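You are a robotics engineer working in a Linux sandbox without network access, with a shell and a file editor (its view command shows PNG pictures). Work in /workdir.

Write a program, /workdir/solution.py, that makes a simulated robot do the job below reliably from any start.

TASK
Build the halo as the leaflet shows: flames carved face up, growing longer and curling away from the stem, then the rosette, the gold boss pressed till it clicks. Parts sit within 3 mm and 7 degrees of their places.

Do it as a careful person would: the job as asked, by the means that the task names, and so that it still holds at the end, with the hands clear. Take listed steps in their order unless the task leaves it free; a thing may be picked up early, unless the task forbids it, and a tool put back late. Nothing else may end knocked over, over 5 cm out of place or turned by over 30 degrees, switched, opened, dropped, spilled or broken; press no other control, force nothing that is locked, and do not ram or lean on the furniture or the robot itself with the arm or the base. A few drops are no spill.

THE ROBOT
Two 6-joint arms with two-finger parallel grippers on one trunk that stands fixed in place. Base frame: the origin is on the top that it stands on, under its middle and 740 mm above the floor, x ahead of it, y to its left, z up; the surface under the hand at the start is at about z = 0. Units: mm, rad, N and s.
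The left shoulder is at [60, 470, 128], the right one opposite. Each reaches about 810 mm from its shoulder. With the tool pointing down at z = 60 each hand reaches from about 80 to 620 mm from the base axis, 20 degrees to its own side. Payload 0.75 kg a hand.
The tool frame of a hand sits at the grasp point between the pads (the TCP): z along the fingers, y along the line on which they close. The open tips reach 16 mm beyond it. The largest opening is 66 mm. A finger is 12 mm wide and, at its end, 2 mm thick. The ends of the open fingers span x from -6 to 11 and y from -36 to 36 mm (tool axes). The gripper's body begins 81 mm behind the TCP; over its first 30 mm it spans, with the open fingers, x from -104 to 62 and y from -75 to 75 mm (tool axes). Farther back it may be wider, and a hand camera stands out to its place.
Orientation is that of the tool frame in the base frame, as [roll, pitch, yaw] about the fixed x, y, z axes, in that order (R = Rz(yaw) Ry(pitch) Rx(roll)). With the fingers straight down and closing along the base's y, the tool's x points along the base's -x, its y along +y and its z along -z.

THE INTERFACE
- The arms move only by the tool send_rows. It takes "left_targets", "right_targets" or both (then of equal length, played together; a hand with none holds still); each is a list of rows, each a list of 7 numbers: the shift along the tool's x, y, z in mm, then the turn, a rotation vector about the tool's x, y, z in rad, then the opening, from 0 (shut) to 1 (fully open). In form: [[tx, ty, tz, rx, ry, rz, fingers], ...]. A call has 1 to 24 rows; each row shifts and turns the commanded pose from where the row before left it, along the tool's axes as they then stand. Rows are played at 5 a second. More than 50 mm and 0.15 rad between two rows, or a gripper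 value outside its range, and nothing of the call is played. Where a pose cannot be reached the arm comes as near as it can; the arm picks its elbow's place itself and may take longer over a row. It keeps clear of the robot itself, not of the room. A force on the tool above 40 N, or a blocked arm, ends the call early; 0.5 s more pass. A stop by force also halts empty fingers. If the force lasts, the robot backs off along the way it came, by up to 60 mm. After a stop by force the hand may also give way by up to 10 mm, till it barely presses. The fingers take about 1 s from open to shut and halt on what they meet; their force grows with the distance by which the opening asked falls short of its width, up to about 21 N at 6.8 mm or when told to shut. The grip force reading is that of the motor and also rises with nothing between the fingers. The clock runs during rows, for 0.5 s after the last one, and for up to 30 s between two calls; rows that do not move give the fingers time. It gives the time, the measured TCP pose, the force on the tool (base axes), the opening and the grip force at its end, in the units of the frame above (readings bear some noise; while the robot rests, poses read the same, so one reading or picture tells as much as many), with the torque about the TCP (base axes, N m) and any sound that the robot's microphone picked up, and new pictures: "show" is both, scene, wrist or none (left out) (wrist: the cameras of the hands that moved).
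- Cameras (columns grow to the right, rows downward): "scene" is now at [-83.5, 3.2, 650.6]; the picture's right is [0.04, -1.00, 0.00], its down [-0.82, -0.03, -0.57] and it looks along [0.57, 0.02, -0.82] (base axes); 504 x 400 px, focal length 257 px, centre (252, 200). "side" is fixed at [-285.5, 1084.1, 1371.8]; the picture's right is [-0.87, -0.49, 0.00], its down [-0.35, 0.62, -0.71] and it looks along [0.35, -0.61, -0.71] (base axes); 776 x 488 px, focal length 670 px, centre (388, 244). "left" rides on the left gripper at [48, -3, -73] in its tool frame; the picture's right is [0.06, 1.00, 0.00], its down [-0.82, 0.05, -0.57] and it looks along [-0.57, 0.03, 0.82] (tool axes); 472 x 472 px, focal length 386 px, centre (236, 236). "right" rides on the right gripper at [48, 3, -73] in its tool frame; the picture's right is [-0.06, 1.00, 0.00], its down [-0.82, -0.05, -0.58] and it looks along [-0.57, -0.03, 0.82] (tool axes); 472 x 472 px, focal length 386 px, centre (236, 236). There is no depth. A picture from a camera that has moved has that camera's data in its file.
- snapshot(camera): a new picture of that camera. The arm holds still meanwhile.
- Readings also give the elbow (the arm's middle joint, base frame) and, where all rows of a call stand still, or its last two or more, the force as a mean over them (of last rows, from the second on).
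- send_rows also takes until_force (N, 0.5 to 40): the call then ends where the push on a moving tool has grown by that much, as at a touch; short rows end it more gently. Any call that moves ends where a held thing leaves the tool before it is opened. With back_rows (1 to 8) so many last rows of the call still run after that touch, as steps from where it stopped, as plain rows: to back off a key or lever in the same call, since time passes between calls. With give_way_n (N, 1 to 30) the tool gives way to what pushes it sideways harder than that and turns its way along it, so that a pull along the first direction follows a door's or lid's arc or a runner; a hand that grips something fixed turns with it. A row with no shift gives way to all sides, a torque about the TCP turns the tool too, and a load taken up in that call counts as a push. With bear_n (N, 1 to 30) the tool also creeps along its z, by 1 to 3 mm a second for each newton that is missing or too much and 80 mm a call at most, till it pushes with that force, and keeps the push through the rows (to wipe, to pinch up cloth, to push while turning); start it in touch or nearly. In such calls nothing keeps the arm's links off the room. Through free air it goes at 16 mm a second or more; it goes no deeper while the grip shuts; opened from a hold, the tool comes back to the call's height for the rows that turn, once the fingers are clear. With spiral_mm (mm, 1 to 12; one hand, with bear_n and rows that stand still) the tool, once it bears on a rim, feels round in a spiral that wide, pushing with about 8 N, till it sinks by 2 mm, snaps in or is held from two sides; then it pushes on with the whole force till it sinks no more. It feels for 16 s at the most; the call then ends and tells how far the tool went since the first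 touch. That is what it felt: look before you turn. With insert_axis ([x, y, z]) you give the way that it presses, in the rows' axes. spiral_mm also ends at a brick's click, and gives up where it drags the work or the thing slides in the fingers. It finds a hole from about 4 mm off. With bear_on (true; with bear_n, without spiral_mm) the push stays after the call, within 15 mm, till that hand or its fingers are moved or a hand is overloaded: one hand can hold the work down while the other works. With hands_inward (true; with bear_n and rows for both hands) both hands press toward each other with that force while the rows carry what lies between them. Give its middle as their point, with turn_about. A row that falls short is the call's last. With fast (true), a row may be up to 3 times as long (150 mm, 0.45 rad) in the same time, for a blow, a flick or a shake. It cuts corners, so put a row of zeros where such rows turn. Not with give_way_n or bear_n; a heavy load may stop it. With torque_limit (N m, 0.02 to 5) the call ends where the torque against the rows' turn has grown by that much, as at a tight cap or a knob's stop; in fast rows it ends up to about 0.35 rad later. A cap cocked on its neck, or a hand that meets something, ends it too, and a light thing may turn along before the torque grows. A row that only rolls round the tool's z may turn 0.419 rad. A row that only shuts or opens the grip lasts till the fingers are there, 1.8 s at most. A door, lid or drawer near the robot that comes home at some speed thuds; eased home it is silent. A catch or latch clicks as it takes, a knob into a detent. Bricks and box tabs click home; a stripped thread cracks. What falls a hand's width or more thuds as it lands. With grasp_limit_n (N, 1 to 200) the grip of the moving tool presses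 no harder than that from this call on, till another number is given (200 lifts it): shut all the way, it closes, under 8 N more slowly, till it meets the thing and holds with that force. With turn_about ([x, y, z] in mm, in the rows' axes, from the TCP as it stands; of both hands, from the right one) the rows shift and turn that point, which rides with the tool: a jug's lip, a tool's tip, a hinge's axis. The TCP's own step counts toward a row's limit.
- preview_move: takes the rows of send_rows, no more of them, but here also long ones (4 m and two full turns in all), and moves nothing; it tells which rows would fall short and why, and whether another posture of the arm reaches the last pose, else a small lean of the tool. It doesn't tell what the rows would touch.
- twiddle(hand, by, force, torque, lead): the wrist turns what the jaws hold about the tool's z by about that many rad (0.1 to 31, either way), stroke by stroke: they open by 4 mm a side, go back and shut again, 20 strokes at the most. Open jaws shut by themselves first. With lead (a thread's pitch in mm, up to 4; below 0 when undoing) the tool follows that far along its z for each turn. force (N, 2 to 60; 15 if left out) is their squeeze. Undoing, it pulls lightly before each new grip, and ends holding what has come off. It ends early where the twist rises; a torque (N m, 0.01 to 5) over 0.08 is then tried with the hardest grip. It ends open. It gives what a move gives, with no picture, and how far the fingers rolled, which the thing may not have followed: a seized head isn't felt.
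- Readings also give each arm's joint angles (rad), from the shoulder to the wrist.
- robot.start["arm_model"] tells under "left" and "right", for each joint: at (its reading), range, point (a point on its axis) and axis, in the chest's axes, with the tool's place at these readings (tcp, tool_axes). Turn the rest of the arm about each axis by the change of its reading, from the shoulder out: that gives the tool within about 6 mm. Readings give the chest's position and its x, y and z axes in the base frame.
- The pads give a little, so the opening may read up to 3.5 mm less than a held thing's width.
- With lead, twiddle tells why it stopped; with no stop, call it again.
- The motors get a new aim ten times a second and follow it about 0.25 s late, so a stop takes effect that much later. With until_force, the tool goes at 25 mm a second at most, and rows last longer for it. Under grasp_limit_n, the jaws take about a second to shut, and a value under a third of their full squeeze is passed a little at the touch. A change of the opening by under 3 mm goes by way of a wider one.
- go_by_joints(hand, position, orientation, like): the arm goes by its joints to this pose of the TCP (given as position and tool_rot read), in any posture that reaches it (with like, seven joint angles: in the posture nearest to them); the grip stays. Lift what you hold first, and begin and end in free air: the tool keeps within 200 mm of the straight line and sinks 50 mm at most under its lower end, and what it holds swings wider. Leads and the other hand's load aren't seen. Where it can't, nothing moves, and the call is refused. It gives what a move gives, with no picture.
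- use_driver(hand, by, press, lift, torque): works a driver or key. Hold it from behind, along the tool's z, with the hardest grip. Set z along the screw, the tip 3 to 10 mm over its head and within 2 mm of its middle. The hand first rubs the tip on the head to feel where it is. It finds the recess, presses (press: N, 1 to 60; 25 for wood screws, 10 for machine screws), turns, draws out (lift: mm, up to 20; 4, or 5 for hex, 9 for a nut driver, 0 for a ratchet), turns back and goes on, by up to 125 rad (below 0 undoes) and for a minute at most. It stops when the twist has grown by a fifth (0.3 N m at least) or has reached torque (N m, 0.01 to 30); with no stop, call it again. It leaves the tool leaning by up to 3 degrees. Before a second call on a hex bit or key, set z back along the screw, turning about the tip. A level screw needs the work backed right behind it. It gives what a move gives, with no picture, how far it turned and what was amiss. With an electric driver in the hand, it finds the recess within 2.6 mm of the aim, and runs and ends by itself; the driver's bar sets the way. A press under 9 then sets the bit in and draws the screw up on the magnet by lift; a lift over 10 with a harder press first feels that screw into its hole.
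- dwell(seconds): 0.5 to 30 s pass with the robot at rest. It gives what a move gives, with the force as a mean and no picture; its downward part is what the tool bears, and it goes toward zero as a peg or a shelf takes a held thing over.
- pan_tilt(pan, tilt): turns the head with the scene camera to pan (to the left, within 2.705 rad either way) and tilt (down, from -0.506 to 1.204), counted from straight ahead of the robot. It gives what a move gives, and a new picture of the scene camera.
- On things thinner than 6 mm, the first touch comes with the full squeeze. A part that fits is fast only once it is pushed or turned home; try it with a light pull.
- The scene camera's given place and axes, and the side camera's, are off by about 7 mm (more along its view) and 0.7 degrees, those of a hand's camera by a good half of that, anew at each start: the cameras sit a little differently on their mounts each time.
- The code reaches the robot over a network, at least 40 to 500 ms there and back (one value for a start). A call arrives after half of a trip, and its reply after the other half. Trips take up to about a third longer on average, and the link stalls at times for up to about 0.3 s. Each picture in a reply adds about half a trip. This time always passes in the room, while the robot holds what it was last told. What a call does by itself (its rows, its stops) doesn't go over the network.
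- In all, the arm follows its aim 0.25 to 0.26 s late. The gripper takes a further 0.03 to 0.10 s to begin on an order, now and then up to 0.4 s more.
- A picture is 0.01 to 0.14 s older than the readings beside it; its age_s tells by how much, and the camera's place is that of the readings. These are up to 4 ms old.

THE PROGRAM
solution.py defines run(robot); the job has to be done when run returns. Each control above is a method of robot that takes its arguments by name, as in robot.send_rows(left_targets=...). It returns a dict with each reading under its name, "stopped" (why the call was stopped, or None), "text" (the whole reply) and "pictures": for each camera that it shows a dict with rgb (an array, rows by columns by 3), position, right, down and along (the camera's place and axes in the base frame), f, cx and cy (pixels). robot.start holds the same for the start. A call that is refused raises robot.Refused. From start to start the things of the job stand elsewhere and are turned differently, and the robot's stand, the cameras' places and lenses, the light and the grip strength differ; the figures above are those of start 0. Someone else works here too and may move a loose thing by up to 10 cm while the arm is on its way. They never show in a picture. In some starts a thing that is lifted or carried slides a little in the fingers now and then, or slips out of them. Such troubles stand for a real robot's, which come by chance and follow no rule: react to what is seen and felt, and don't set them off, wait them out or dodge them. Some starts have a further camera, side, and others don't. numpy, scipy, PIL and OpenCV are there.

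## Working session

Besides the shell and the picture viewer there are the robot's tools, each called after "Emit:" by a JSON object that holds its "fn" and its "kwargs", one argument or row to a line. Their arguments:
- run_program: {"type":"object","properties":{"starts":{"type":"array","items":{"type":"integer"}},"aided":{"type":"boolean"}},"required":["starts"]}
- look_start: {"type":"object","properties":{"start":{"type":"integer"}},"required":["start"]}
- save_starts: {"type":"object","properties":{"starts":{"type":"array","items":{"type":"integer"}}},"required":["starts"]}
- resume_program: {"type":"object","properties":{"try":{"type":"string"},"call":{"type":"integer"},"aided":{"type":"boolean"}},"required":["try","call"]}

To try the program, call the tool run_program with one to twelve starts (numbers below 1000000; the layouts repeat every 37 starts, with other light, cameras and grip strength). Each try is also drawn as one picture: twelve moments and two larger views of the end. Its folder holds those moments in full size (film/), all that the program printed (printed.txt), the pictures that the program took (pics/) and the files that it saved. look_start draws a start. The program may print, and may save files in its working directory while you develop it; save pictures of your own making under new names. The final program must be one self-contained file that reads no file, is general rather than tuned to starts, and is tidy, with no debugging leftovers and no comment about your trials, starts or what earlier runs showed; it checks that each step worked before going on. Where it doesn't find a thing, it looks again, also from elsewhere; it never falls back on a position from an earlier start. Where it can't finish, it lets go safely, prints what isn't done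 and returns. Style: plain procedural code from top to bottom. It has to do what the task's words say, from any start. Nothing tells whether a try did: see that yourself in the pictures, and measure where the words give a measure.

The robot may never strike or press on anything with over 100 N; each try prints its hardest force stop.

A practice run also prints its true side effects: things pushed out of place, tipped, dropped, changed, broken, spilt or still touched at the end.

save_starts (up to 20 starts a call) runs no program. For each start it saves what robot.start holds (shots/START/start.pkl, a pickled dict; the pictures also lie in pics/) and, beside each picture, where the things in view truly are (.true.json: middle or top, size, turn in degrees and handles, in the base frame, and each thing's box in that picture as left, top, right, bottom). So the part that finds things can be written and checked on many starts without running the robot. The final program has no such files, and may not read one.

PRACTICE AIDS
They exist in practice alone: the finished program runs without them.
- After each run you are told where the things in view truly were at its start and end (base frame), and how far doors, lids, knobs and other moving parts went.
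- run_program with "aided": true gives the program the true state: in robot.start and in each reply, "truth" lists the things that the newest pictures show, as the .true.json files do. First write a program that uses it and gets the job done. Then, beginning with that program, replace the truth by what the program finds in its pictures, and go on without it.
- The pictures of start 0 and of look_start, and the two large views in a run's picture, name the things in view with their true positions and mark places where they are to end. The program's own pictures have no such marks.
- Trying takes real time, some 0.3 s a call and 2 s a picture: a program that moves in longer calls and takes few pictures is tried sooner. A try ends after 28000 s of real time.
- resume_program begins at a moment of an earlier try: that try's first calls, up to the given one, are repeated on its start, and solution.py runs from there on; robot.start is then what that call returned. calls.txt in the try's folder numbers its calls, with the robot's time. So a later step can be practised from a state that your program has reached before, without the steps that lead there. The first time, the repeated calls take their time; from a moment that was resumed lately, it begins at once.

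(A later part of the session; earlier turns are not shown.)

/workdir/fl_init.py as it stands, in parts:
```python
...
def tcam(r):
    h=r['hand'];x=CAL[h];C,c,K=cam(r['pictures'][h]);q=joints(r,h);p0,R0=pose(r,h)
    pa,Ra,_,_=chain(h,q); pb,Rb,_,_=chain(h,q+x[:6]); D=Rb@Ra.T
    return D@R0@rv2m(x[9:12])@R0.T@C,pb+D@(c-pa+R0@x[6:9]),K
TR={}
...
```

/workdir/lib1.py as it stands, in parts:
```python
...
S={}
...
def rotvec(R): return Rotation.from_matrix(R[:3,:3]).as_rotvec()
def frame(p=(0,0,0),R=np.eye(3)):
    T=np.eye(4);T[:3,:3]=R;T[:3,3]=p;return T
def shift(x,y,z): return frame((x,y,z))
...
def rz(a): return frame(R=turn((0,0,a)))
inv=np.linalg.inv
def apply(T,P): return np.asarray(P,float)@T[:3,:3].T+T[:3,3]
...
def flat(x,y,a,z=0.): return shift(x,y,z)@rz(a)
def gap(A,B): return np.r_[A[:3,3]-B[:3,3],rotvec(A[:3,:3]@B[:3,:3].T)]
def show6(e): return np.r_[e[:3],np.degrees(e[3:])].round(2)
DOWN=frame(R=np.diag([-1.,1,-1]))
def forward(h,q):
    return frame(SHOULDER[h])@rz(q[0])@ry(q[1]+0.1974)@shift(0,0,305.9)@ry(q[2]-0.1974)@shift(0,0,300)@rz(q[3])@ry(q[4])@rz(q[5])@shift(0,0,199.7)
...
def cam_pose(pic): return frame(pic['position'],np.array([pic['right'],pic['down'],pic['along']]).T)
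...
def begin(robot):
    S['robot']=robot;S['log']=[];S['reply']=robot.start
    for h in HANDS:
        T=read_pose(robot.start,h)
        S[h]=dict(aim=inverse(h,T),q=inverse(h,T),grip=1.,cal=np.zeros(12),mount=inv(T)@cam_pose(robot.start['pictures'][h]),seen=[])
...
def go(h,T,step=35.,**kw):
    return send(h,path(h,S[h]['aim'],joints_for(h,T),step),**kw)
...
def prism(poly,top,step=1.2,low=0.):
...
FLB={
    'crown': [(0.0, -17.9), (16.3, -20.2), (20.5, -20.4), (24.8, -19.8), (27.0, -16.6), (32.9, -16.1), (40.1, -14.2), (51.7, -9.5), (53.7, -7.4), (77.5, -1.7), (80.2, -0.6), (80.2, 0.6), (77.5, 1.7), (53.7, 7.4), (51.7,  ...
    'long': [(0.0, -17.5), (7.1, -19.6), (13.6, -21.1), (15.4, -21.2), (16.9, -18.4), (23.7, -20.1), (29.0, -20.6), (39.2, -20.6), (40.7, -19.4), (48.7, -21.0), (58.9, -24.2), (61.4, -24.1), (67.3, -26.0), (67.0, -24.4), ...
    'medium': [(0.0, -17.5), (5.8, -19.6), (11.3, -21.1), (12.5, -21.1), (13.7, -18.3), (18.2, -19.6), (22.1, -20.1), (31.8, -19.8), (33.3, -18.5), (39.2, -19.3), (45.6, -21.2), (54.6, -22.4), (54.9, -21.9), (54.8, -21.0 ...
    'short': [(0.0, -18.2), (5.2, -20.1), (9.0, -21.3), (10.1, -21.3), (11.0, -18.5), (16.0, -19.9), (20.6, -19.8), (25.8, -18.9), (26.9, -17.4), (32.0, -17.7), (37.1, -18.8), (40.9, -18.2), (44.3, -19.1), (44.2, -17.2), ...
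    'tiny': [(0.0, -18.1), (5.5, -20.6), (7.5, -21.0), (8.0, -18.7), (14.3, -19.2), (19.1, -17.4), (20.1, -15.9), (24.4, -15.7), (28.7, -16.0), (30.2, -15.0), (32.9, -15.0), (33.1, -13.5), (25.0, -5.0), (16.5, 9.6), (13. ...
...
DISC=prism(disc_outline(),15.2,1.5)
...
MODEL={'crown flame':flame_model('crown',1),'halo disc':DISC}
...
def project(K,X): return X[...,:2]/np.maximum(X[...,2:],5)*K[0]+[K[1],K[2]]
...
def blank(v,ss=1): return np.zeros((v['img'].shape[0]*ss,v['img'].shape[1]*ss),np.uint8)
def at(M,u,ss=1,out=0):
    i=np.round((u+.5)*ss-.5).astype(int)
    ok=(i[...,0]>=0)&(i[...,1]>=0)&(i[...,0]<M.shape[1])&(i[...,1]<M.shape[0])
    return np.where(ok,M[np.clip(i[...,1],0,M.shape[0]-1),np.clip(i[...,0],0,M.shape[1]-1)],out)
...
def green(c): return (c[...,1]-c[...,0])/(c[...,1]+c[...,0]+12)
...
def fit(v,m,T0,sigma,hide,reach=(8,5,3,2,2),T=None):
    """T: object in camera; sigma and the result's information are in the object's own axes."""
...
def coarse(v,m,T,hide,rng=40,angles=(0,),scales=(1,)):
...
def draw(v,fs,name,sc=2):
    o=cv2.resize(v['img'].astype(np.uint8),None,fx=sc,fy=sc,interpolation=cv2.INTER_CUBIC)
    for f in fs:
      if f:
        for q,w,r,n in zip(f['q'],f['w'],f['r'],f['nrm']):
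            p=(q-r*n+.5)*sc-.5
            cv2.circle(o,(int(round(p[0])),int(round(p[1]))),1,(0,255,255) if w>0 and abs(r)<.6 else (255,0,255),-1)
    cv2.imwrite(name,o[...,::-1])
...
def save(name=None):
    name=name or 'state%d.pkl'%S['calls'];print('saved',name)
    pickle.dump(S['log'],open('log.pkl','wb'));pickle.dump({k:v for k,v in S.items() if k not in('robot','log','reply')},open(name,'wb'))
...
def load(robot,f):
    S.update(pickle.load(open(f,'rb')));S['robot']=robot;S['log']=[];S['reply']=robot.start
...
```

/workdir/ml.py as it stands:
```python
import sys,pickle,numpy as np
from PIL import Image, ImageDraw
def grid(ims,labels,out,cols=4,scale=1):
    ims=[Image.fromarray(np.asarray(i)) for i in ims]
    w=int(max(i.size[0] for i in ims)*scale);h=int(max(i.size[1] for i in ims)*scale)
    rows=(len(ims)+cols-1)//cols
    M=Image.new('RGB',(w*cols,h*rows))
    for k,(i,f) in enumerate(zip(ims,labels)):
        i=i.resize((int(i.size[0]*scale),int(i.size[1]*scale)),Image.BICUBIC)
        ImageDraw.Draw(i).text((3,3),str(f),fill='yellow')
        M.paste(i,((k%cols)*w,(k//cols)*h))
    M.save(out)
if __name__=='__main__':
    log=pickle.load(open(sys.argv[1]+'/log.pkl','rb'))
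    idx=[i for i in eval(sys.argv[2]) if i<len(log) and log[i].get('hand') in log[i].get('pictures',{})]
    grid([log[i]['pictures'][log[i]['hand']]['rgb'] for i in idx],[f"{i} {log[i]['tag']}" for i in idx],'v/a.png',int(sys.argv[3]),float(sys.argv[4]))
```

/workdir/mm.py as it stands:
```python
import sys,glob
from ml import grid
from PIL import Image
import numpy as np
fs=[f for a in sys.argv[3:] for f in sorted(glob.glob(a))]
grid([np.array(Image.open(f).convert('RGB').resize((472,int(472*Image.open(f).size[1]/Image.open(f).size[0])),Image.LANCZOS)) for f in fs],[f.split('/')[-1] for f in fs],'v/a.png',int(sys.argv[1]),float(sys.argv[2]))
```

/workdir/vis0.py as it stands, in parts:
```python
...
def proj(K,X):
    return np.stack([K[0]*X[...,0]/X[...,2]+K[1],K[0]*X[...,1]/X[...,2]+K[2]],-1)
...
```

Emit:
{"fn": "resume_program", "kwargs": {
  "try": "009_start24",
  "call": 19,
  "aided": true
}}

```text
start 24: the program ran to its end; ended at 207 s after 43 calls; force stops 0; side effects: halo long right is still touched; picture: runs/011_start24/film.png
truly, at the start (base frame, mm): halo disc middle [230.0, -18.0, 19.0], turned -52.0 degrees; crown flame middle [264.0, -248.0, 8.0], turned -145.0 degrees; left long flame middle [179.0, 311.0, 8.0], turned -88.0 degrees; right long flame middle [434.0, -301.0, 8.0], turned -78.0 degrees; left medium flame middle [370.0, 272.0, 8.0], turned -138.0 degrees; right medium flame middle [183.0, 173.0, 8.0], turned -24.0 degrees; left short flame middle [338.0, -360.0, 8.0], turned 126.0 degrees; right short flame middle [278.0, 296.0, 8.0], turned -149.0 degrees; left tiny flame middle [401.0, 91.0, 8.0], turned 60.0 degrees; right tiny flame middle [453.0, -149.0, 8.0], turned 11.0 degrees; lotus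 rosette middle [432.0, -51.0, 7.0], turned 134.0 degrees; gold boss middle [302.0, 144.0, 9.0], turned -9.0 degrees; lantern roof middle [365.0, 545.0, 32.0], turned -90.0 degrees; bud finial middle [240.0, 450.0, 21.0], turned -90.0 degrees; battery candle middle [240.0, 650.0, 31.0], turned -90.0 degrees; lantern leaflet middle [618.0, 790.0, 133.0], turned -90.0 degrees
truly, at the end (base frame, mm): halo disc middle [227.0, -17.0, 19.0], turned -61.0 degrees; crown flame middle [264.0, -248.0, 8.0], turned -145.0 degrees; left long flame middle [179.0, 311.0, 8.0], turned -88.0 degrees; right long flame middle [344.0, -12.0, 43.0], turned -8.0 degrees; left medium flame middle [370.0, 272.0, 8.0], turned -138.0 degrees; right medium flame middle [183.0, 173.0, 8.0], turned -24.0 degrees; left short flame middle [338.0, -360.0, 8.0], turned 126.0 degrees; right short flame middle [278.0, 296.0, 8.0], turned -149.0 degrees; left tiny flame middle [401.0, 91.0, 8.0], turned 60.0 degrees; right tiny flame middle [454.0, -149.0, 8.0], turned 11.0 degrees; lotus rosette middle [432.0, -51.0, 7.0], turned 134.0 degrees; gold boss middle [302.0, 144.0, 9.0], turned -9.0 degrees; bud finial middle [240.0, 450.0, 21.0], turned -90.0 degrees; lantern roof middle [365.0, 545.0, 32.0], turned -90.0 degrees; halo leaflet middle [602.0, 73.0, 133.0], turned -90.0 degrees; battery candle middle [240.0, 650.0, 31.0], turned -90.0 degrees
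09  0.12  0.35  0.22  1.08 -0.32]
TRY 0 -1 0 [ 1.27 -0.78 20.6   0.17] -> [ 0.28 -0.07  7.75 -0.5   1.43  0.37] 3.1 pivot [ 0.16  2.42 -0.55]
  disc 108 0.9 [-0.68 -0.22  0.37 -0.05 -0.06 -0.37]
  disc 91 0.96 [ 1.42 -1.69  0.17 -0.02 -0.07 -0.67]
  in hand 137 0.94 [-0.01  0.    0.04 -0.02  0.1  -0.04]
TRY 1 0 0 [ 1.49 -0.57 19.71  0.4 ] -> [ 0.6  -0.05  9.13 -0.67  0.44  0.38] 2.9 pivot [ 0.14  2.52 -0.59]
  disc 107 0.86 [-0.79 -0.53  0.31 -0.05 -0.05 -0.44]
  disc 102 0.89 [-0.06 -0.08  0.44 -0.04 -0.04 -0.02]
  in hand 137 0.97 [-0.3   0.24  1.07 -0.12  3.69 -0.87]
TRY -1 0 0 [-0.19  0.53 19.94  0.46] -> [-0.76  1.41 16.22 -0.32  3.65 -0.43] 6.5 pivot [ 0.02  6.2  -1.46]
  sight right long flame 85 0.31 [ 6.98 -0.53  4.71  0.09 -0.06 -7.5 ]
  in hand 56 0.29 [ 0.53 -1.27  3.59  7.97 -0.4   1.05]
  hold [ 0.95  0.9   3.67  7.92 -0.35  1.41]
  disc 99 0.78 [-0.07 -0.12  0.36 -0.02 -0.05  0.05]
  disc 85 0.88 [-0.3  -0.5   0.34 -0.   -0.08 -0.51]
  in hand 27 0.21 [-1.29 -0.96  1.3  -0.92 -2.78 -1.51]
TRY 0 0 3 [ 0.38 -2.13 17.81  3.07] -> [ 0.97 -1.83 11.38 -1.06 -2.3   2.31] 4.3 pivot [-0.92 -2.78 -1.51]
  disc 107 0.95 [ 4.    1.74  0.1  -0.07 -0.03 -2.75]
  disc 106 0.86 [-0.18  0.29  0.36 -0.06 -0.04 -0.26]
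  in hand 128 0.88 [-0.91  2.2   3.14  1.19  0.68 -4.79]
TRY 0 2 0 [ 0.5  -1.59 17.2   2.37] -> [ 1.59  3.87 16.31  1.5   0.35 -4.34] 4.7 pivot [ 0.39 -2.15 -6.27]
  disc 108 0.98 [-0.22 -0.02  0.24 -0.06 -0.05 -0.03]
  disc 86 0.98 [-0.74 -0.34  0.22 -0.05 -0.05 -0.85]
  in hand 102 0.83 [-0.17  0.15  0.61 -0.28  1.38 -0.49]
TRY 0 -2 0 [ 1.74 -2.09 19.68  0.17] -> [ 0.4   0.01 11.82 -0.46  1.49  0.82] 5.8 pivot [ 0.2  -0.75 -6.76]
  disc 99 0.97 [ 0.43  0.04  0.42 -0.07 -0.07 -0.1 ]
  disc 97 0.99 [ 0.14  0.1   0.38  0.02 -0.04  0.1 ]
  in hand 104 0.84 [ 0.06 -0.04 -0.06  0.08  0.05  0.01]
TRY 2 0 0 [ 3.27 -0.84 19.59 -0.12] -> [ 0.45 -0.07 11.4  -0.04  0.45  0.17] 5.0 pivot [ 0.28 -0.71 -6.75]
  disc 105 1.0 [-0.17 -0.41  0.28 -0.04 -0.06 -0.38]
  disc 95 0.98 [-1.09  0.56  0.29 -0.02 -0.07 -0.57]
  in hand 105 0.85 [-0.05  0.09  0.09  0.04  0.35 -0.17]
TRY -2 0 0 [-0.13  0.15 18.69  0.06] -> [ 0.46 -0.04 11.62 -0.54  0.5   0.67] 9.7 pivot [ 0.34 -0.36 -6.92]
  disc 120 0.94 [-0.14 -0.12  0.35 -0.03 -0.05 -0.15]
  disc 93 0.97 [ 1.19  0.52  0.36 -0.04 -0.09 -0.1 ]
  in hand 106 0.86 [-0.    0.01 -0.02 -0.05 -0.07 -0.03]
TRY 0 0 0 [ 1.02  0.16 21.2   0.15] -> [ 0.48 -0.03 11.46 -0.33 -0.02  0.35] 5.9 pivot [ 0.28 -0.43 -6.95]
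saved state62.pkl
```

```bash
cd /workdir; grep -E 'TRY|hold' runs/011_start24/printed.txt
```

```text
TRY 0 0 0 [ 0.78 -0.99 21.15  0.02] -> [ 0.29 -0.13  9.83 -0.67  1.41  0.59] 1.2 pivot [ 0.06  1.29 -0.13]
TRY 0 1 0 [ 1.45  1.18 20.13  0.17] -> [ 0.28 -0.09  8.74 -1.27  0.61  0.6 ] 0.8 pivot [-0.06  1.34 -0.23]
TRY 0 -1 0 [ 1.27 -0.78 20.6   0.17] -> [ 0.28 -0.07  7.75 -0.5   1.43  0.37] 3.1 pivot [ 0.16  2.42 -0.55]
TRY 1 0 0 [ 1.49 -0.57 19.71  0.4 ] -> [ 0.6  -0.05  9.13 -0.67  0.44  0.38] 2.9 pivot [ 0.14  2.52 -0.59]
TRY -1 0 0 [-0.19  0.53 19.94  0.46] -> [-0.76  1.41 16.22 -0.32  3.65 -0.43] 6.5 pivot [ 0.02  6.2  -1.46]
  hold [ 0.95  0.9   3.67  7.92 -0.35  1.41]
TRY 0 0 3 [ 0.38 -2.13 17.81  3.07] -> [ 0.97 -1.83 11.38 -1.06 -2.3   2.31] 4.3 pivot [-0.92 -2.78 -1.51]
TRY 0 2 0 [ 0.5  -1.59 17.2   2.37] -> [ 1.59  3.87 16.31  1.5   0.35 -4.34] 4.7 pivot [ 0.39 -2.15 -6.27]
TRY 0 -2 0 [ 1.74 -2.09 19.68  0.17] -> [ 0.4   0.01 11.82 -0.46  1.49  0.82] 5.8 pivot [ 0.2  -0.75 -6.76]
TRY 2 0 0 [ 3.27 -0.84 19.59 -0.12] -> [ 0.45 -0.07 11.4  -0.04  0.45  0.17] 5.0 pivot [ 0.28 -0.71 -6.75]
TRY -2 0 0 [-0.13  0.15 18.69  0.06] -> [ 0.46 -0.04 11.62 -0.54  0.5   0.67] 9.7 pivot [ 0.34 -0.36 -6.92]
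TRY 0 0 0 [ 1.02  0.16 21.2   0.15] -> [ 0.48 -0.03 11.46 -0.33 -0.02  0.35] 5.9 pivot [ 0.28 -0.43 -6.95]
```

```bash
cd /workdir; python3 - <<'E'
from fl_init import *
ims=[];lab=[]
for n,half in (('lotus rosette',40),('gold boss',20)):
  t=TR[n]
  for i,r in enumerate(log):
    if r['tag']!=n: continue
    C,c,K=tcam(r); X=(np.array(t['centre'])-c)@C;u=proj(K,X);s=half*K[0]/X[2]*1.5
    xs=np.linspace(-s,s,280,dtype=np.float32);U,V=np.meshgrid(xs,xs)
    ims.append(cv2.remap(r['pictures'][r['hand']]['rgb'],U+np.float32(u[0]),V+np.float32(u[1]),cv2.INTER_CUBIC));d=c-t['centre'];lab.append(f'{i} el {np.degrees(np.arctan2(d[2],np.hypot(*d[:2]))):.0f} d {np.linalg.norm(d):.0f}')
print(lab)
grid(ims,lab,'v/a.png',5,.85)
E
```

```text
['116 el 42 d 156', '117 el 43 d 158', '118 el 86 d 134', '119 el 84 d 124', '120 el 49 d 145', '158 el 80 d 216', '159 el 79 d 142', '160 el 40 d 153', '161 el 46 d 146', '162 el 87 d 145', '163 el 80 d 135', '164 el 52 d 145', '165 el 41 d 149']
```

View /workdir/v/a.png

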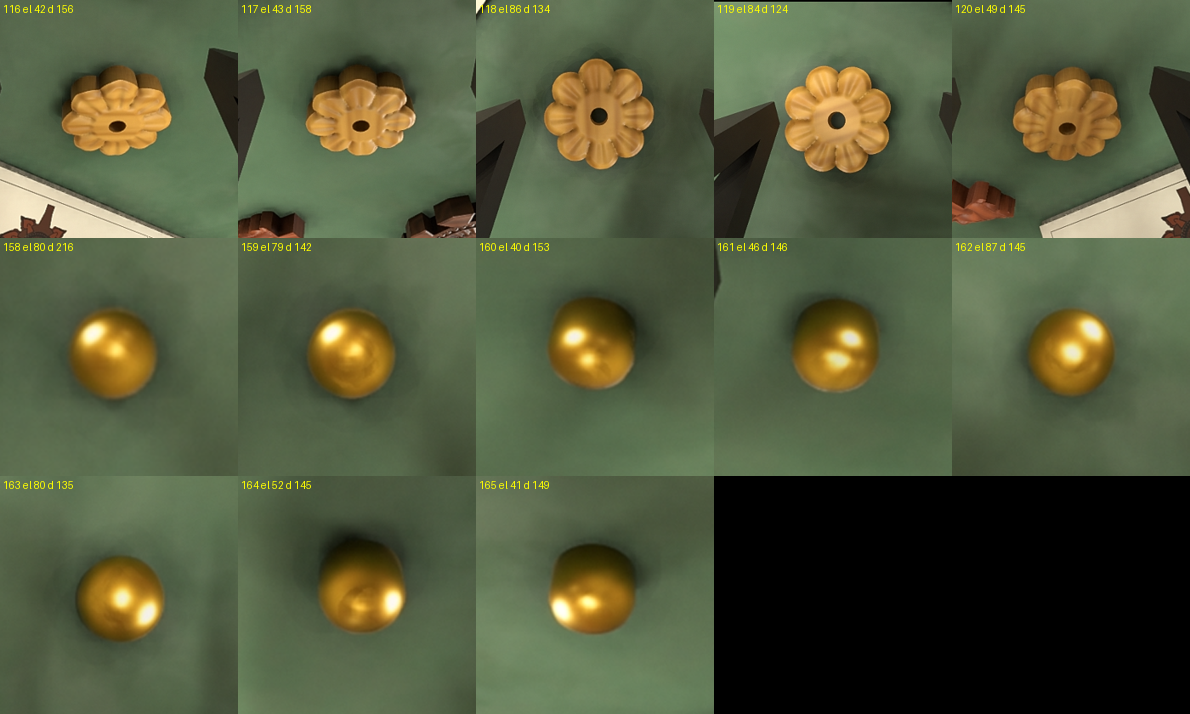

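```bash
cd /workdir; python3 - <<'E'
from PIL import Image
import glob
fs=sorted(glob.glob('runs/010_start24/pics/*right.png'));print(len(fs),fs[-8:])
a=Image.open('runs/010_start24/h039.png').crop((230,620,530,860)).rotate(180).resize((600,600),Image.BICUBIC)
b=Image.open('runs/010_start24/h055.png').crop((200,640,760,944)).rotate(180).resize((700,600),Image.BICUBIC)
M=Image.new('RGB',(1300,600));M.paste(a,(0,0));M.paste(b,(600,0));M.resize((975,450)).save('v/a.png')
E
cat > t10.py <<'E'
from lib1 import *
import lib1
from fl_init import log,tcam,TR
def ring(r,z,n=32): a=np.arange(n)*2*np.pi/n;return np.c_[r*np.cos(a),r*np.sin(a),np.full(n,z)]
def rosette(rp,h,rt=26):
    pts=[];rc=rt-rp;lim=np.pi/8+np.arcsin(min(1,rc*np.sin(np.pi/8)/rp))
    for k in range(8):
        a=np.linspace(-lim,lim,9)[:-1];pts+=list(apply(rz(k*np.pi/4),np.c_[rc+rp*np.cos(a),rp*np.sin(a),0*a])[:,:2])
    return prism(pts,h,1.2)
def views(n):
  for i,r in enumerate(log):
    if r['tag']==n:
        C,c,K=tcam(r);yield dict(img=r['pictures'][r['hand']]['rgb'].astype(np.float32),K=K),inv(frame(c,C))@flat(*TR[n]['centre'][:2],np.radians(TR[n]['yaw']))
def score(m,n):
    o=[]
    for v,T in views(n):
        f=fit(v,m,T,[3,3,.3,.002,.002,.05],blank(v));o.append(np.minimum(abs(f['r'][f['w']>0]),1.5))
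    return np.concatenate(o).mean().round(3)
if __name__=='__main__':
  for rt in (25.7,26,26.3):
    for rp in (7.5,8,8.5,9): print(rt,rp,[score(rosette(rp,h,rt),'lotus rosette') for h in (8,9,10,11,12)])
  for r in (10.7,11,11.3): print(r,[score(prism(ring(r,0)[:,:2],h),'gold boss') for h in (8,9,10,11,12,13,14)])
E
python3 t10.py
```

```text
29 ['runs/010_start24/pics/085_right.png', 'runs/010_start24/pics/086_right.png', 'runs/010_start24/pics/090_right.png', 'runs/010_start24/pics/091_right.png', 'runs/010_start24/pics/095_right.png', 'runs/010_start24/pics/096_right.png', 'runs/010_start24/pics/099_right.png', 'runs/010_start24/pics/101_right.png']
25.7 7.5 [np.float64(0.622), np.float64(0.621), np.float64(0.638), np.float64(0.627), np.float64(0.601)]
25.7 8 [np.float64(0.609), np.float64(0.628), np.float64(0.642), np.float64(0.663), np.float64(0.599)]
25.7 8.5 [np.float64(0.684), np.float64(0.671), np.float64(0.677), np.float64(0.685), np.float64(0.642)]
25.7 9 [np.float64(0.739), np.float64(0.765), np.float64(0.781), np.float64(0.793), np.float64(0.764)]
26 7.5 [np.float64(0.636), np.float64(0.638), np.float64(0.674), np.float64(0.842), np.float64(0.643)]
26 8 [np.float64(0.62), np.float64(0.638), np.float64(0.711), np.float64(0.699), np.float64(0.612)]
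26 8.5 [np.float64(0.651), np.float64(0.663), np.float64(0.787), np.float64(0.841), np.float64(0.628)]
26 9 [np.float64(0.74), np.float64(0.751), np.float64(0.786), np.float64(0.836), np.float64(0.752)]
26.3 7.5 [np.float64(0.65), np.float64(0.684), np.float64(0.769), np.float64(0.763), np.float64(0.715)]
26.3 8 [np.float64(0.668), np.float64(0.684), np.float64(0.766), np.float64(0.715), np.float64(0.701)]
26.3 8.5 [np.float64(0.694), np.float64(0.701), np.float64(0.911), np.float64(0.731), np.float64(0.606)]
26.3 9 [np.float64(0.755), np.float64(0.695), np.float64(0.907), np.float64(0.538), np.float64(0.568)]
10.7 [np.float64(0.447), np.float64(0.388), np.float64(0.33), np.float64(0.377), np.float64(0.363), np.float64(0.572), np.float64(0.688)]
11 [np.float64(0.301), np.float64(0.324), np.float64(0.461), np.float64(0.516), np.float64(0.74), np.float64(0.84), np.float64(0.859)]
11.3 [np.float64(0.554), np.float64(0.738), np.float64(0.814), np.float64(0.83), np.float64(0.95), np.float64(0.976), np.float64(0.873)]
```

View /workdir/v/a.png

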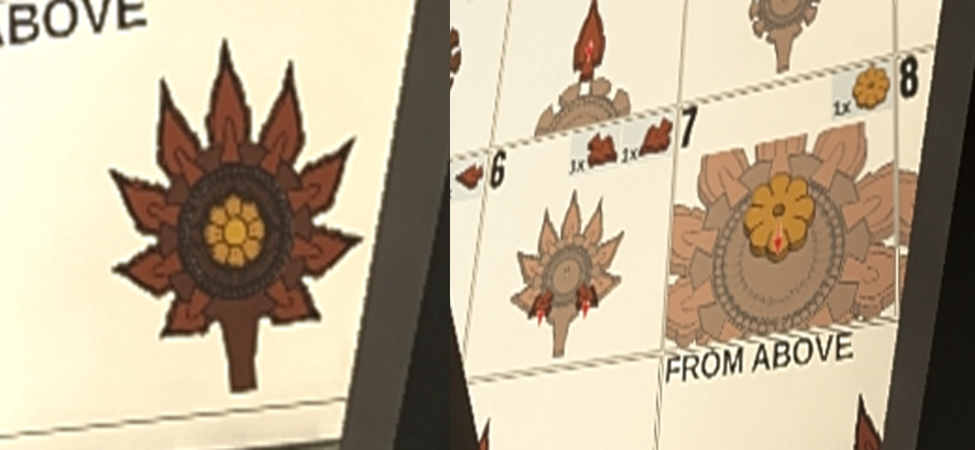

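```bash
cd /workdir; python3 - <<'E'
from t10 import *
from ml import grid
ims=[]
for n,m in (('lotus rosette',rosette(8,10.5)),('gold boss',prism(ring(11,0)[:,:2],8.5))):
  for v,T in list(views(n))[:5]:
    sc,T=coarse(v,m,T,blank(v),40,np.radians(np.arange(-20,21,5)) if 'ros' in n else (0,))
    f=fit(v,m,T,[3,3,.3,.002,.002,.1],blank(v));draw(v,[f],'v/t.png',2 if 'ros' in n else 4);u=(project(v['K'],apply(f['T'],[0,0,6]))*(2 if 'ros' in n else 4)).astype(int)
    im=cv2.copyMakeBorder(cv2.imread('v/t.png')[...,::-1],200,200,200,200,0)[u[1]+20:u[1]+380,u[0]+20:u[0]+380];ims.append(im);print(n,f['share'],np.median(abs(f['r'])))
grid(ims,range(10),'v/a.png',5,.7)
E
```

```text
lotus rosette 0.3313253012048193 1.268978800828228
lotus rosette 0.3489583333333333 1.070036230743223
lotus rosette 0.234375 1.1617066614504732
lotus rosette 0.203125 1.4522878463331153
lotus rosette 0.37988826815642457 1.0746762079998005
gold boss 0.925 0.255268893775659
gold boss 1.0 0.1675204104291247
gold boss 0.6111111111111112 0.7651863468917874
gold boss 0.6756756756756757 0.3031548927012108
gold boss 0.9506172839506173 0.158589313742817
```

View /workdir/v/a.png

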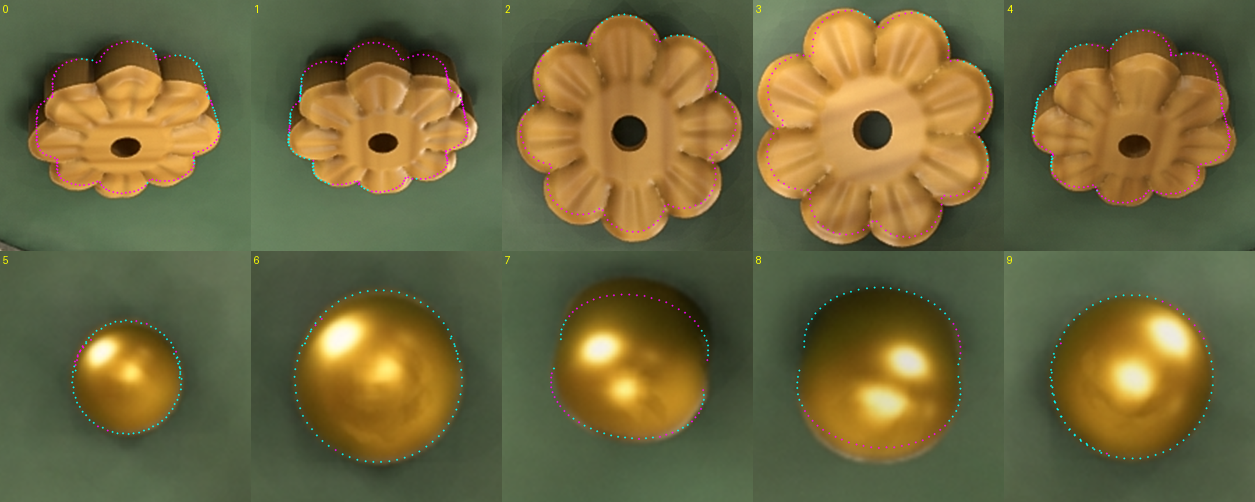

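```bash
cd /workdir; python3 - <<'E'
from t10 import *
def sc2(m,n,ang):
    o=[];ys=[]
    for v,T in V[n]:
        f=fit(v,m,T,[3,3,.3,.002,.002,.1],blank(v));o.append(np.minimum(abs(f['r'][f['w']>0]),1.5))
    return float(np.concatenate(o).mean().round(3))
V={'lotus rosette':[],'gold boss':list(views('gold boss'))}
for v,T in views('lotus rosette'):
    sc,T1=coarse(v,rosette(8,11,27.5),T,blank(v),40,np.radians(np.arange(-25,21,5)));V['lotus rosette'].append((v,T1));print(show6(gap(inv(T)@T1,np.eye(4))))
for rt in (27,27.3,27.6,27.9):
    for rp in (7.5,8,8.5,9): print(rt,rp,[sc2(rosette(rp,h,rt),'lotus rosette',0) for h in (9,10,11,12)])
E
```

```text
[-1.54  0.57 -0.66 -0.    0.    0.  ]
[-0.42  1.67 -0.53  0.    0.    0.  ]
[-1.48  2.13 -0.29 -0.   -0.   -0.  ]
[-1.96  1.73  0.03 -0.   -0.   -0.  ]
[-0.67  2.14  0.57 -0.   -0.    0.  ]
27 7.5 [0.642, 0.685, 0.534, 0.608]
27 8 [0.661, 0.562, 0.469, 0.579]
27 8.5 [0.716, 0.479, 0.374, 0.497]
27 9 [0.488, 0.327, 0.282, 0.428]
27.3 7.5 [0.676, 0.641, 0.586, 0.679]
27.3 8 [0.611, 0.557, 0.496, 0.618]
27.3 8.5 [0.566, 0.442, 0.379, 0.579]
27.3 9 [0.447, 0.307, 0.286, 0.484]
27.6 7.5 [0.702, 0.657, 0.667, 0.825]
27.6 8 [0.618, 0.601, 0.569, 0.773]
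27.6 8.5 [0.534, 0.463, 0.443, 0.728]
27.6 9 [0.447, 0.344, 0.352, 0.718]
27.9 7.5 [0.749, 0.768, 0.806, 1.01]
27.9 8 [0.68, 0.707, 0.752, 1.014]
27.9 8.5 [0.573, 0.59, 0.648, 0.995]
27.9 9 [0.505, 0.507, 0.734, 1.064]
```

```bash
cd /workdir; python3 - <<'E'
from t10 import *
def sc2(m,n):
    o=[]
    for v,T in V[n]:
        f=fit(v,m,T,[3,3,.3,.002,.002,.1],blank(v));o.append(np.minimum(abs(f['r'][f['w']>0]),1.5))
    return float(np.concatenate(o).mean().round(3))
V={'lotus rosette':[(v,coarse(v,rosette(9,10.5,27.2),T,blank(v),40)[1]) for v,T in views('lotus rosette')]}
for rt in (27,27.2,27.4):
    for rp in (9,9.5,10,10.5): print(rt,rp,[sc2(rosette(rp,h,rt),'lotus rosette') for h in (10,10.4,10.8)])
def paint2(M,m,T,K,ss=1):
    X=np.round((project(K,apply(T,m['P']))+.5)*ss*16-8).astype(np.int32);cv2.fillConvexPoly(M,cv2.convexHull(X),1,shift=4);return M
lib1.paint=paint2
def boss(r,hc,top=17):
    prof=[(r,z) for z in np.linspace(0,hc,6)]+[(r*np.cos(a),hc+(top-hc)*np.sin(a)) for a in np.radians(np.arange(12,80,12))]
    P=np.vstack([ring(*p) for p in prof]);D=np.cross([0,0,1],P);D/=np.linalg.norm(D,axis=1)[:,None]
    return dict(P=P,D=D,top=P)
V['gold boss']=[(v,coarse(v,boss(11,8),T,blank(v),40)[1]) for v,T in views('gold boss')]
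for r in (10.8,11,11.2):
    for top in (16,17): print(r,top,[sc2(boss(r,hc,top),'gold boss') for hc in (5,6,7,8,9,10)])
E
```

```text
27 9 [0.331, 0.276, 0.271]
27 9.5 [0.376, 0.321, 0.332]
27 10 [0.499, 0.469, 0.482]
27 10.5 [0.607, 0.579, 0.592]
27.2 9 [0.305, 0.27, 0.267]
27.2 9.5 [0.31, 0.289, 0.309]
27.2 10 [0.454, 0.45, 0.481]
27.2 10.5 [0.569, 0.57, 0.61]
27.4 9 [0.319, 0.284, 0.286]
27.4 9.5 [0.299, 0.284, 0.32]
27.4 10 [0.448, 0.455, 0.533]
27.4 10.5 [0.576, 0.6, 0.68]
10.8 16 [0.717, 0.696, 0.564, 0.478, 0.375, 0.312]
10.8 17 [0.706, 0.61, 0.535, 0.422, 0.339, 0.321]
11 16 [0.533, 0.461, 0.402, 0.345, 0.325, 0.315]
11 17 [0.503, 0.451, 0.364, 0.323, 0.317, 0.346]
11.2 16 [0.425, 0.39, 0.36, 0.341, 0.328, 0.356]
11.2 17 [0.437, 0.374, 0.346, 0.318, 0.363, 0.411]
```

```bash
cd /workdir; python3 - <<'E'
from lib1 import *
order=['crown','long','medium','short','tiny']
for i in range(1,5):
    me=np.array(FLB[order[i]]);P=np.vstack([np.linspace(a,b,40) for a,b in zip(me,me[1:])])
    nb=MODEL['crown flame' if i==1 else f'left {order[i-1]} flame']['low']
    N=apply(shift(-65,0,0)@rz(-np.pi/5)@shift(65,0,0),nb)[:,:2].astype(np.float32)
    Dk=apply(shift(-65,0,0),DISC['low'])[:,:2].astype(np.float32)
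    for gx in (9,10,12,14,16,20):
        y=P[abs(P[:,0]-gx)<5.5][:,1].min();out=[]
        for tipz in (2,4,6):
          for yaw in (0,-5):
            s=13.6-tipz;y0=y+1
            C=np.array([[-4.975-.19*s,y0-.1*s],[-4.975-.19*s,y0-1.2-.459*s],[4.975+.368*s,y0-1.2-.459*s]])
            C=(C-[0,y0])@rz(np.radians(yaw))[:2,:2].T+[gx,y0]+np.radians(yaw)*np.array([19,0])
            C=np.vstack([np.linspace(a,b,10) for a,b in zip(C,C[1:])])
            out.append(round(-max(cv2.pointPolygonTest(N,(float(a),float(b)),True) for a,b in C),1))
        print(order[i],gx,out)
E
python3 - <<'E'
from lib1 import *
import json
for st in range(0,37):
    r=pickle.load(open(f'shots/{st}/start.pkl','rb'));o=[]
    for c in ('scene','left','right'):
        img=cv2.GaussianBlur(r['pictures'][c]['rgb'].astype(np.float32),(0,0),1);g=green(img)
        T=cam_pose(r['pictures'][c]);p=r['pictures'][c]
        X,Y=np.meshgrid(np.arange(130,480,5),np.arange(-560,420,5));u=project((p['f'],p['cx'],p['cy']),apply(inv(T),np.stack([X,Y,0*X],-1)))
        gg=at(g,u,1,-9);b=at(img.max(2),u);t=gg[(gg>0.0)&(b>45)]
        o.append(np.percentile(t,[15,50,90]).round(2).tolist() if len(t)>50 else None)
    if st%2==0: print(st,round(r['pictures']['scene']['f']),o)
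E
```

```text
long 9 [-0.9, -1.3, 0.1, -0.3, 1.1, 0.7]
long 10 [-0.4, -0.9, 0.6, 0.1, 1.5, 1.1]
long 12 [0.5, 0.0, 1.5, 1.0, 2.5, 2.0]
long 14 [1.4, 1.0, 2.4, 2.0, 3.4, 3.0]
long 16 [2.4, 1.9, 3.4, 2.9, 4.4, 3.9]
long 20 [4.3, 3.8, 5.2, 4.8, 6.2, 5.8]
medium 9 [-0.6, -1.4, 0.2, -0.4, 1.1, 0.6]
medium 10 [0.3, -1.0, 1.1, -0.0, 1.9, 1.0]
medium 12 [1.6, 0.5, 2.6, 1.3, 3.6, 2.2]
medium 14 [2.7, 2.1, 3.7, 3.0, 4.7, 3.9]
medium 16 [3.8, 3.2, 4.8, 4.1, 5.7, 5.1]
medium 20 [6.8, 6.2, 7.8, 7.1, 8.7, 8.1]
short 9 [-0.4, -1.5, 0.5, -0.5, 1.4, 0.5]
short 10 [0.3, -0.8, 1.2, 0.2, 2.1, 1.1]
short 12 [1.6, 0.6, 2.6, 1.6, 3.5, 2.5]
short 14 [2.6, 2.0, 3.6, 2.9, 4.6, 3.9]
short 16 [4.7, 4.2, 5.7, 5.2, 6.7, 6.2]
short 20 [6.8, 6.3, 7.8, 7.3, 8.8, 8.3]
tiny 9 [-0.6, -1.6, 0.3, -0.6, 1.3, 0.4]
tiny 10 [0.1, -0.9, 1.0, 0.1, 1.9, 1.0]
tiny 12 [1.4, 0.4, 2.3, 1.4, 3.3, 2.3]
tiny 14 [3.9, 3.1, 4.9, 4.0, 5.9, 5.0]
tiny 16 [4.8, 4.4, 5.8, 5.4, 6.8, 6.3]
tiny 20 [7.3, 6.4, 8.2, 7.4, 9.1, 8.3]
0 257 [[0.07, 0.08, 0.09], [0.07, 0.09, 0.1], [0.07, 0.09, 0.1]]
2 243 [[0.07, 0.08, 0.1], [0.05, 0.07, 0.08], [0.06, 0.07, 0.09]]
4 255 [[0.07, 0.09, 0.11], [0.08, 0.09, 0.1], [0.07, 0.08, 0.1]]
6 257 [[0.11, 0.13, 0.14], [0.07, 0.09, 0.1], [0.1, 0.12, 0.13]]
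8 252 [[0.07, 0.08, 0.09], [0.08, 0.1, 0.11], [0.08, 0.09, 0.1]]
10 197 [[0.1, 0.12, 0.14], [0.09, 0.11, 0.12], [0.08, 0.1, 0.11]]
12 214 [[0.08, 0.09, 0.1], [0.09, 0.1, 0.11], [0.08, 0.1, 0.1]]
14 241 [[0.05, 0.07, 0.08], [0.04, 0.05, 0.07], [0.02, 0.03, 0.04]]
16 194 [[0.07, 0.09, 0.1], [0.06, 0.07, 0.08], [0.07, 0.08, 0.09]]
18 244 [[0.09, 0.1, 0.11], [0.09, 0.1, 0.11], [0.07, 0.08, 0.09]]
20 260 [[0.1, 0.12, 0.13], [0.11, 0.12, 0.13], [0.09, 0.1, 0.11]]
22 230 [[0.06, 0.07, 0.09], [0.06, 0.07, 0.08], [0.05, 0.07, 0.08]]
24 253 [[0.07, 0.08, 0.09], [0.09, 0.1, 0.11], [0.07, 0.08, 0.09]]
26 213 [[0.07, 0.09, 0.1], [0.07, 0.08, 0.1], [0.06, 0.08, 0.09]]
28 239 [[0.07, 0.08, 0.1], [0.07, 0.09, 0.1], [0.06, 0.07, 0.09]]
30 190 [[0.08, 0.09, 0.11], [0.09, 0.1, 0.11], [0.11, 0.12, 0.13]]
32 253 [[0.09, 0.11, 0.12], [0.09, 0.1, 0.12], [0.08, 0.1, 0.11]]
34 256 [[0.1, 0.11, 0.13], [0.1, 0.12, 0.13], [0.06, 0.07, 0.08]]
36 199 [[0.07, 0.08, 0.1], [0.08, 0.09, 0.1], [0.07, 0.08, 0.09]]
```

```bash
cd /workdir; python3 mm.py 3 .85 shots/14/pics/000_right.png shots/6/pics/000_right.png shots/31/pics/000_right.png shots/14/pics/000_scene.png shots/35/pics/000_scene.png shots/30/pics/000_scene.png
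```

```text
(no output)
```

View /workdir/v/a.png

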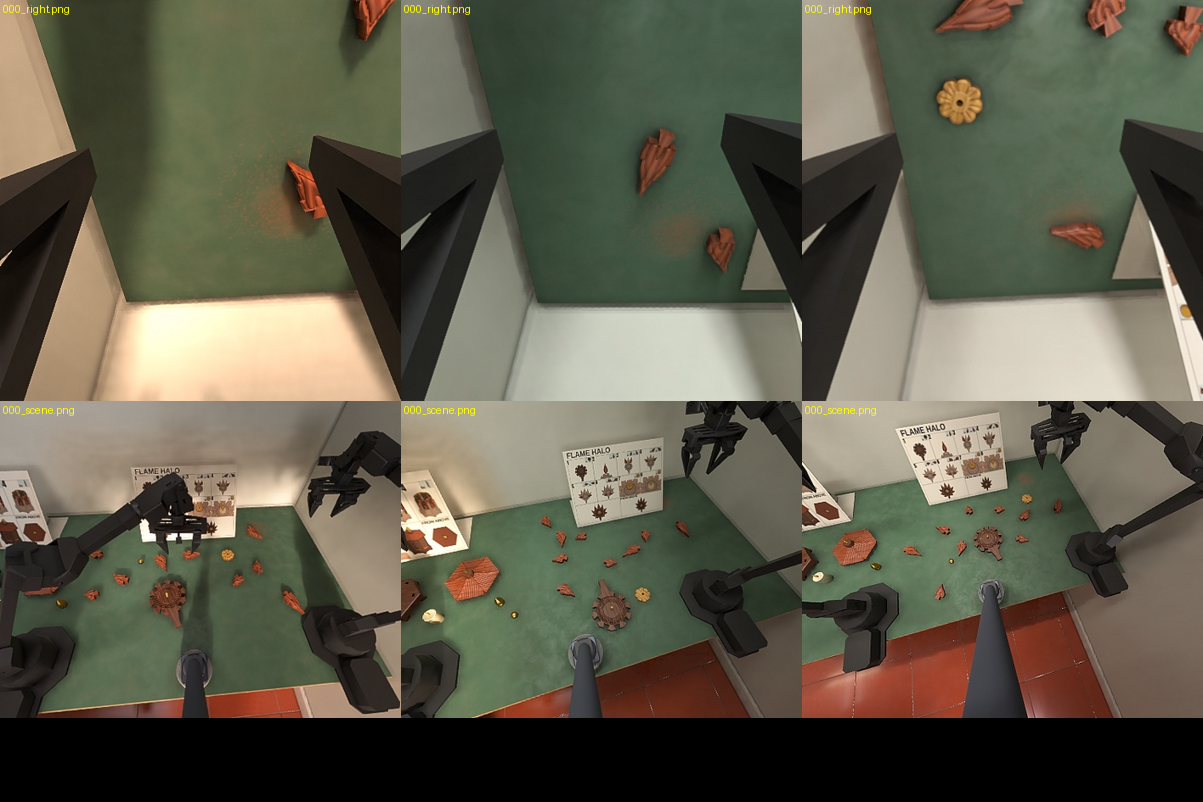

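```bash
cd /workdir; python3 - <<'E'
from lib1 import *
from truths import truth as TR
from ml import grid
ims=[]
for st in (14,6,31,0,22,9):
    r=pickle.load(open(f'shots/{st}/start.pkl','rb'));p=r['pictures']['right'];img=cv2.GaussianBlur(p['rgb'].astype(np.float32),(0,0),1);g=green(img)
    ims.append(cv2.applyColorMap(np.clip((g+.4)/.6*255,0,255).astype(np.uint8),cv2.COLORMAP_JET)[...,::-1])
grid(ims,range(6),'v/a.png',3,.7)
W=[]
for st in range(37):
    r=pickle.load(open(f'shots/{st}/start.pkl','rb'));p=r['pictures']['scene'];g=green(cv2.GaussianBlur(p['rgb'].astype(np.float32),(0,0),.7));T=inv(cam_pose(p));K=(p['f'],p['cx']-.5,p['cy']-.5)
    ys=np.arange(-500,-800,-2.);o=[]
    for x in (350,450,550):
        gg=at(g,project(K,apply(T,np.c_[ys*0+x,ys,ys*0])));o.append(ys[np.flatnonzero(gg>.03)[-1]] if (gg>.03).any() else 0)
    xs=np.arange(500,900,2.)
    for y in (-450,300):
        gg=at(g,project(K,apply(T,np.c_[xs,xs*0+y,xs*0])));o.append(xs[np.flatnonzero(gg>.03)[-1]] if (gg>.03).any() else 0)
    t=TR(st);W.append(o+[min(v['centre'][1] for v in t.values())]+t.get('lantern roof',{'centre':[0,0]})['centre'][:2]+t.get('bud finial',{'centre':[0,0]})['centre'][:2])
print(np.array(W).astype(int)[::2].T);print(sorted(w[5] for w in W)[:8])
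print(TR(1)['halo leaflet'],TR(1)['lantern leaflet'])
E
cat > exp8.py <<'E'
def run(robot):
    begin(robot);h='right'
    go('left',shift(330,430,230)@DOWN);go(h,flat(250,-150,0,100)@DOWN)
    def pv(T):
        A=forward(h,S[h]['aim']);D=inv(A)@T
        return robot.preview_move(right_targets=[[float(x) for x in np.r_[D[:3,3],rotvec(D),1]]])
    r=pv(flat(230,-100,0,20)@DOWN);print({k:v for k,v in r.items()})
    r=pv(flat(60,-20,0,20)@DOWN);print({k:v for k,v in r.items()})
    r=pv(flat(500,100,0,20)@DOWN);print({k:v for k,v in r.items()})
    for yaw in (0,90,-30,180):
        for y in (0,-60,-110):
            print(yaw,y,[(x,pv(flat(x,y,np.radians(yaw+.5),20)@DOWN)['text'][:60]) for x in (60,80,100,120,140)])
E
cat lib1.py exp8.py > solution.py
```

```text
[[-582 -594 -560 -588 -554 -580 -642 -558 -578 -598 -638 -576 -564 -592 -570 -572 -590 -614 -556]
 [-584 -594 -560 -590 -556 -580 -642 -556 -580 -598 -638 -578 -568 -588 -570 -572 -590 -618 -556]
 [-588 -596 -564 -592 -556 -582 -640 -554 -578 -602 -640 -576 -568 -586 -568 -574 -592 -618 -552]
 [ 746  716  664  758  708  730  686  690  720  750  734  724  730  674  712  742  764  690  710]
 [ 744  706  544  754  710  626  624  580  550  746  728  654  530  606  706  734  764  504  670]
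 [-360 -250 -279 -379 -351 -426 -348 -369 -440 -450 -446 -388 -360 -328 -348 -435 -396 -469 -323]
 [ 365    0    0    0    0    0    0    0    0  365  365    0  365    0    0  365    0    0    0]
 [ 545    0    0    0    0    0    0    0    0  545  495    0  545    0    0  545    0    0    0]
 [ 240    0    0    0    0    0  190    0    0  240  240    0  240    0    0  240    0    0    0]
 [ 450    0    0    0    0    0  400    0    0  450  400    0  450    0    0  450    0    0    0]]
[-534.0, -491.0, -476.0, -469.0, -465.0, -450.0, -446.0, -442.0]Traceback (most recent call last):
  File "<stdin>", line 20, in <module>
KeyError: 'lantern leaflet'
```

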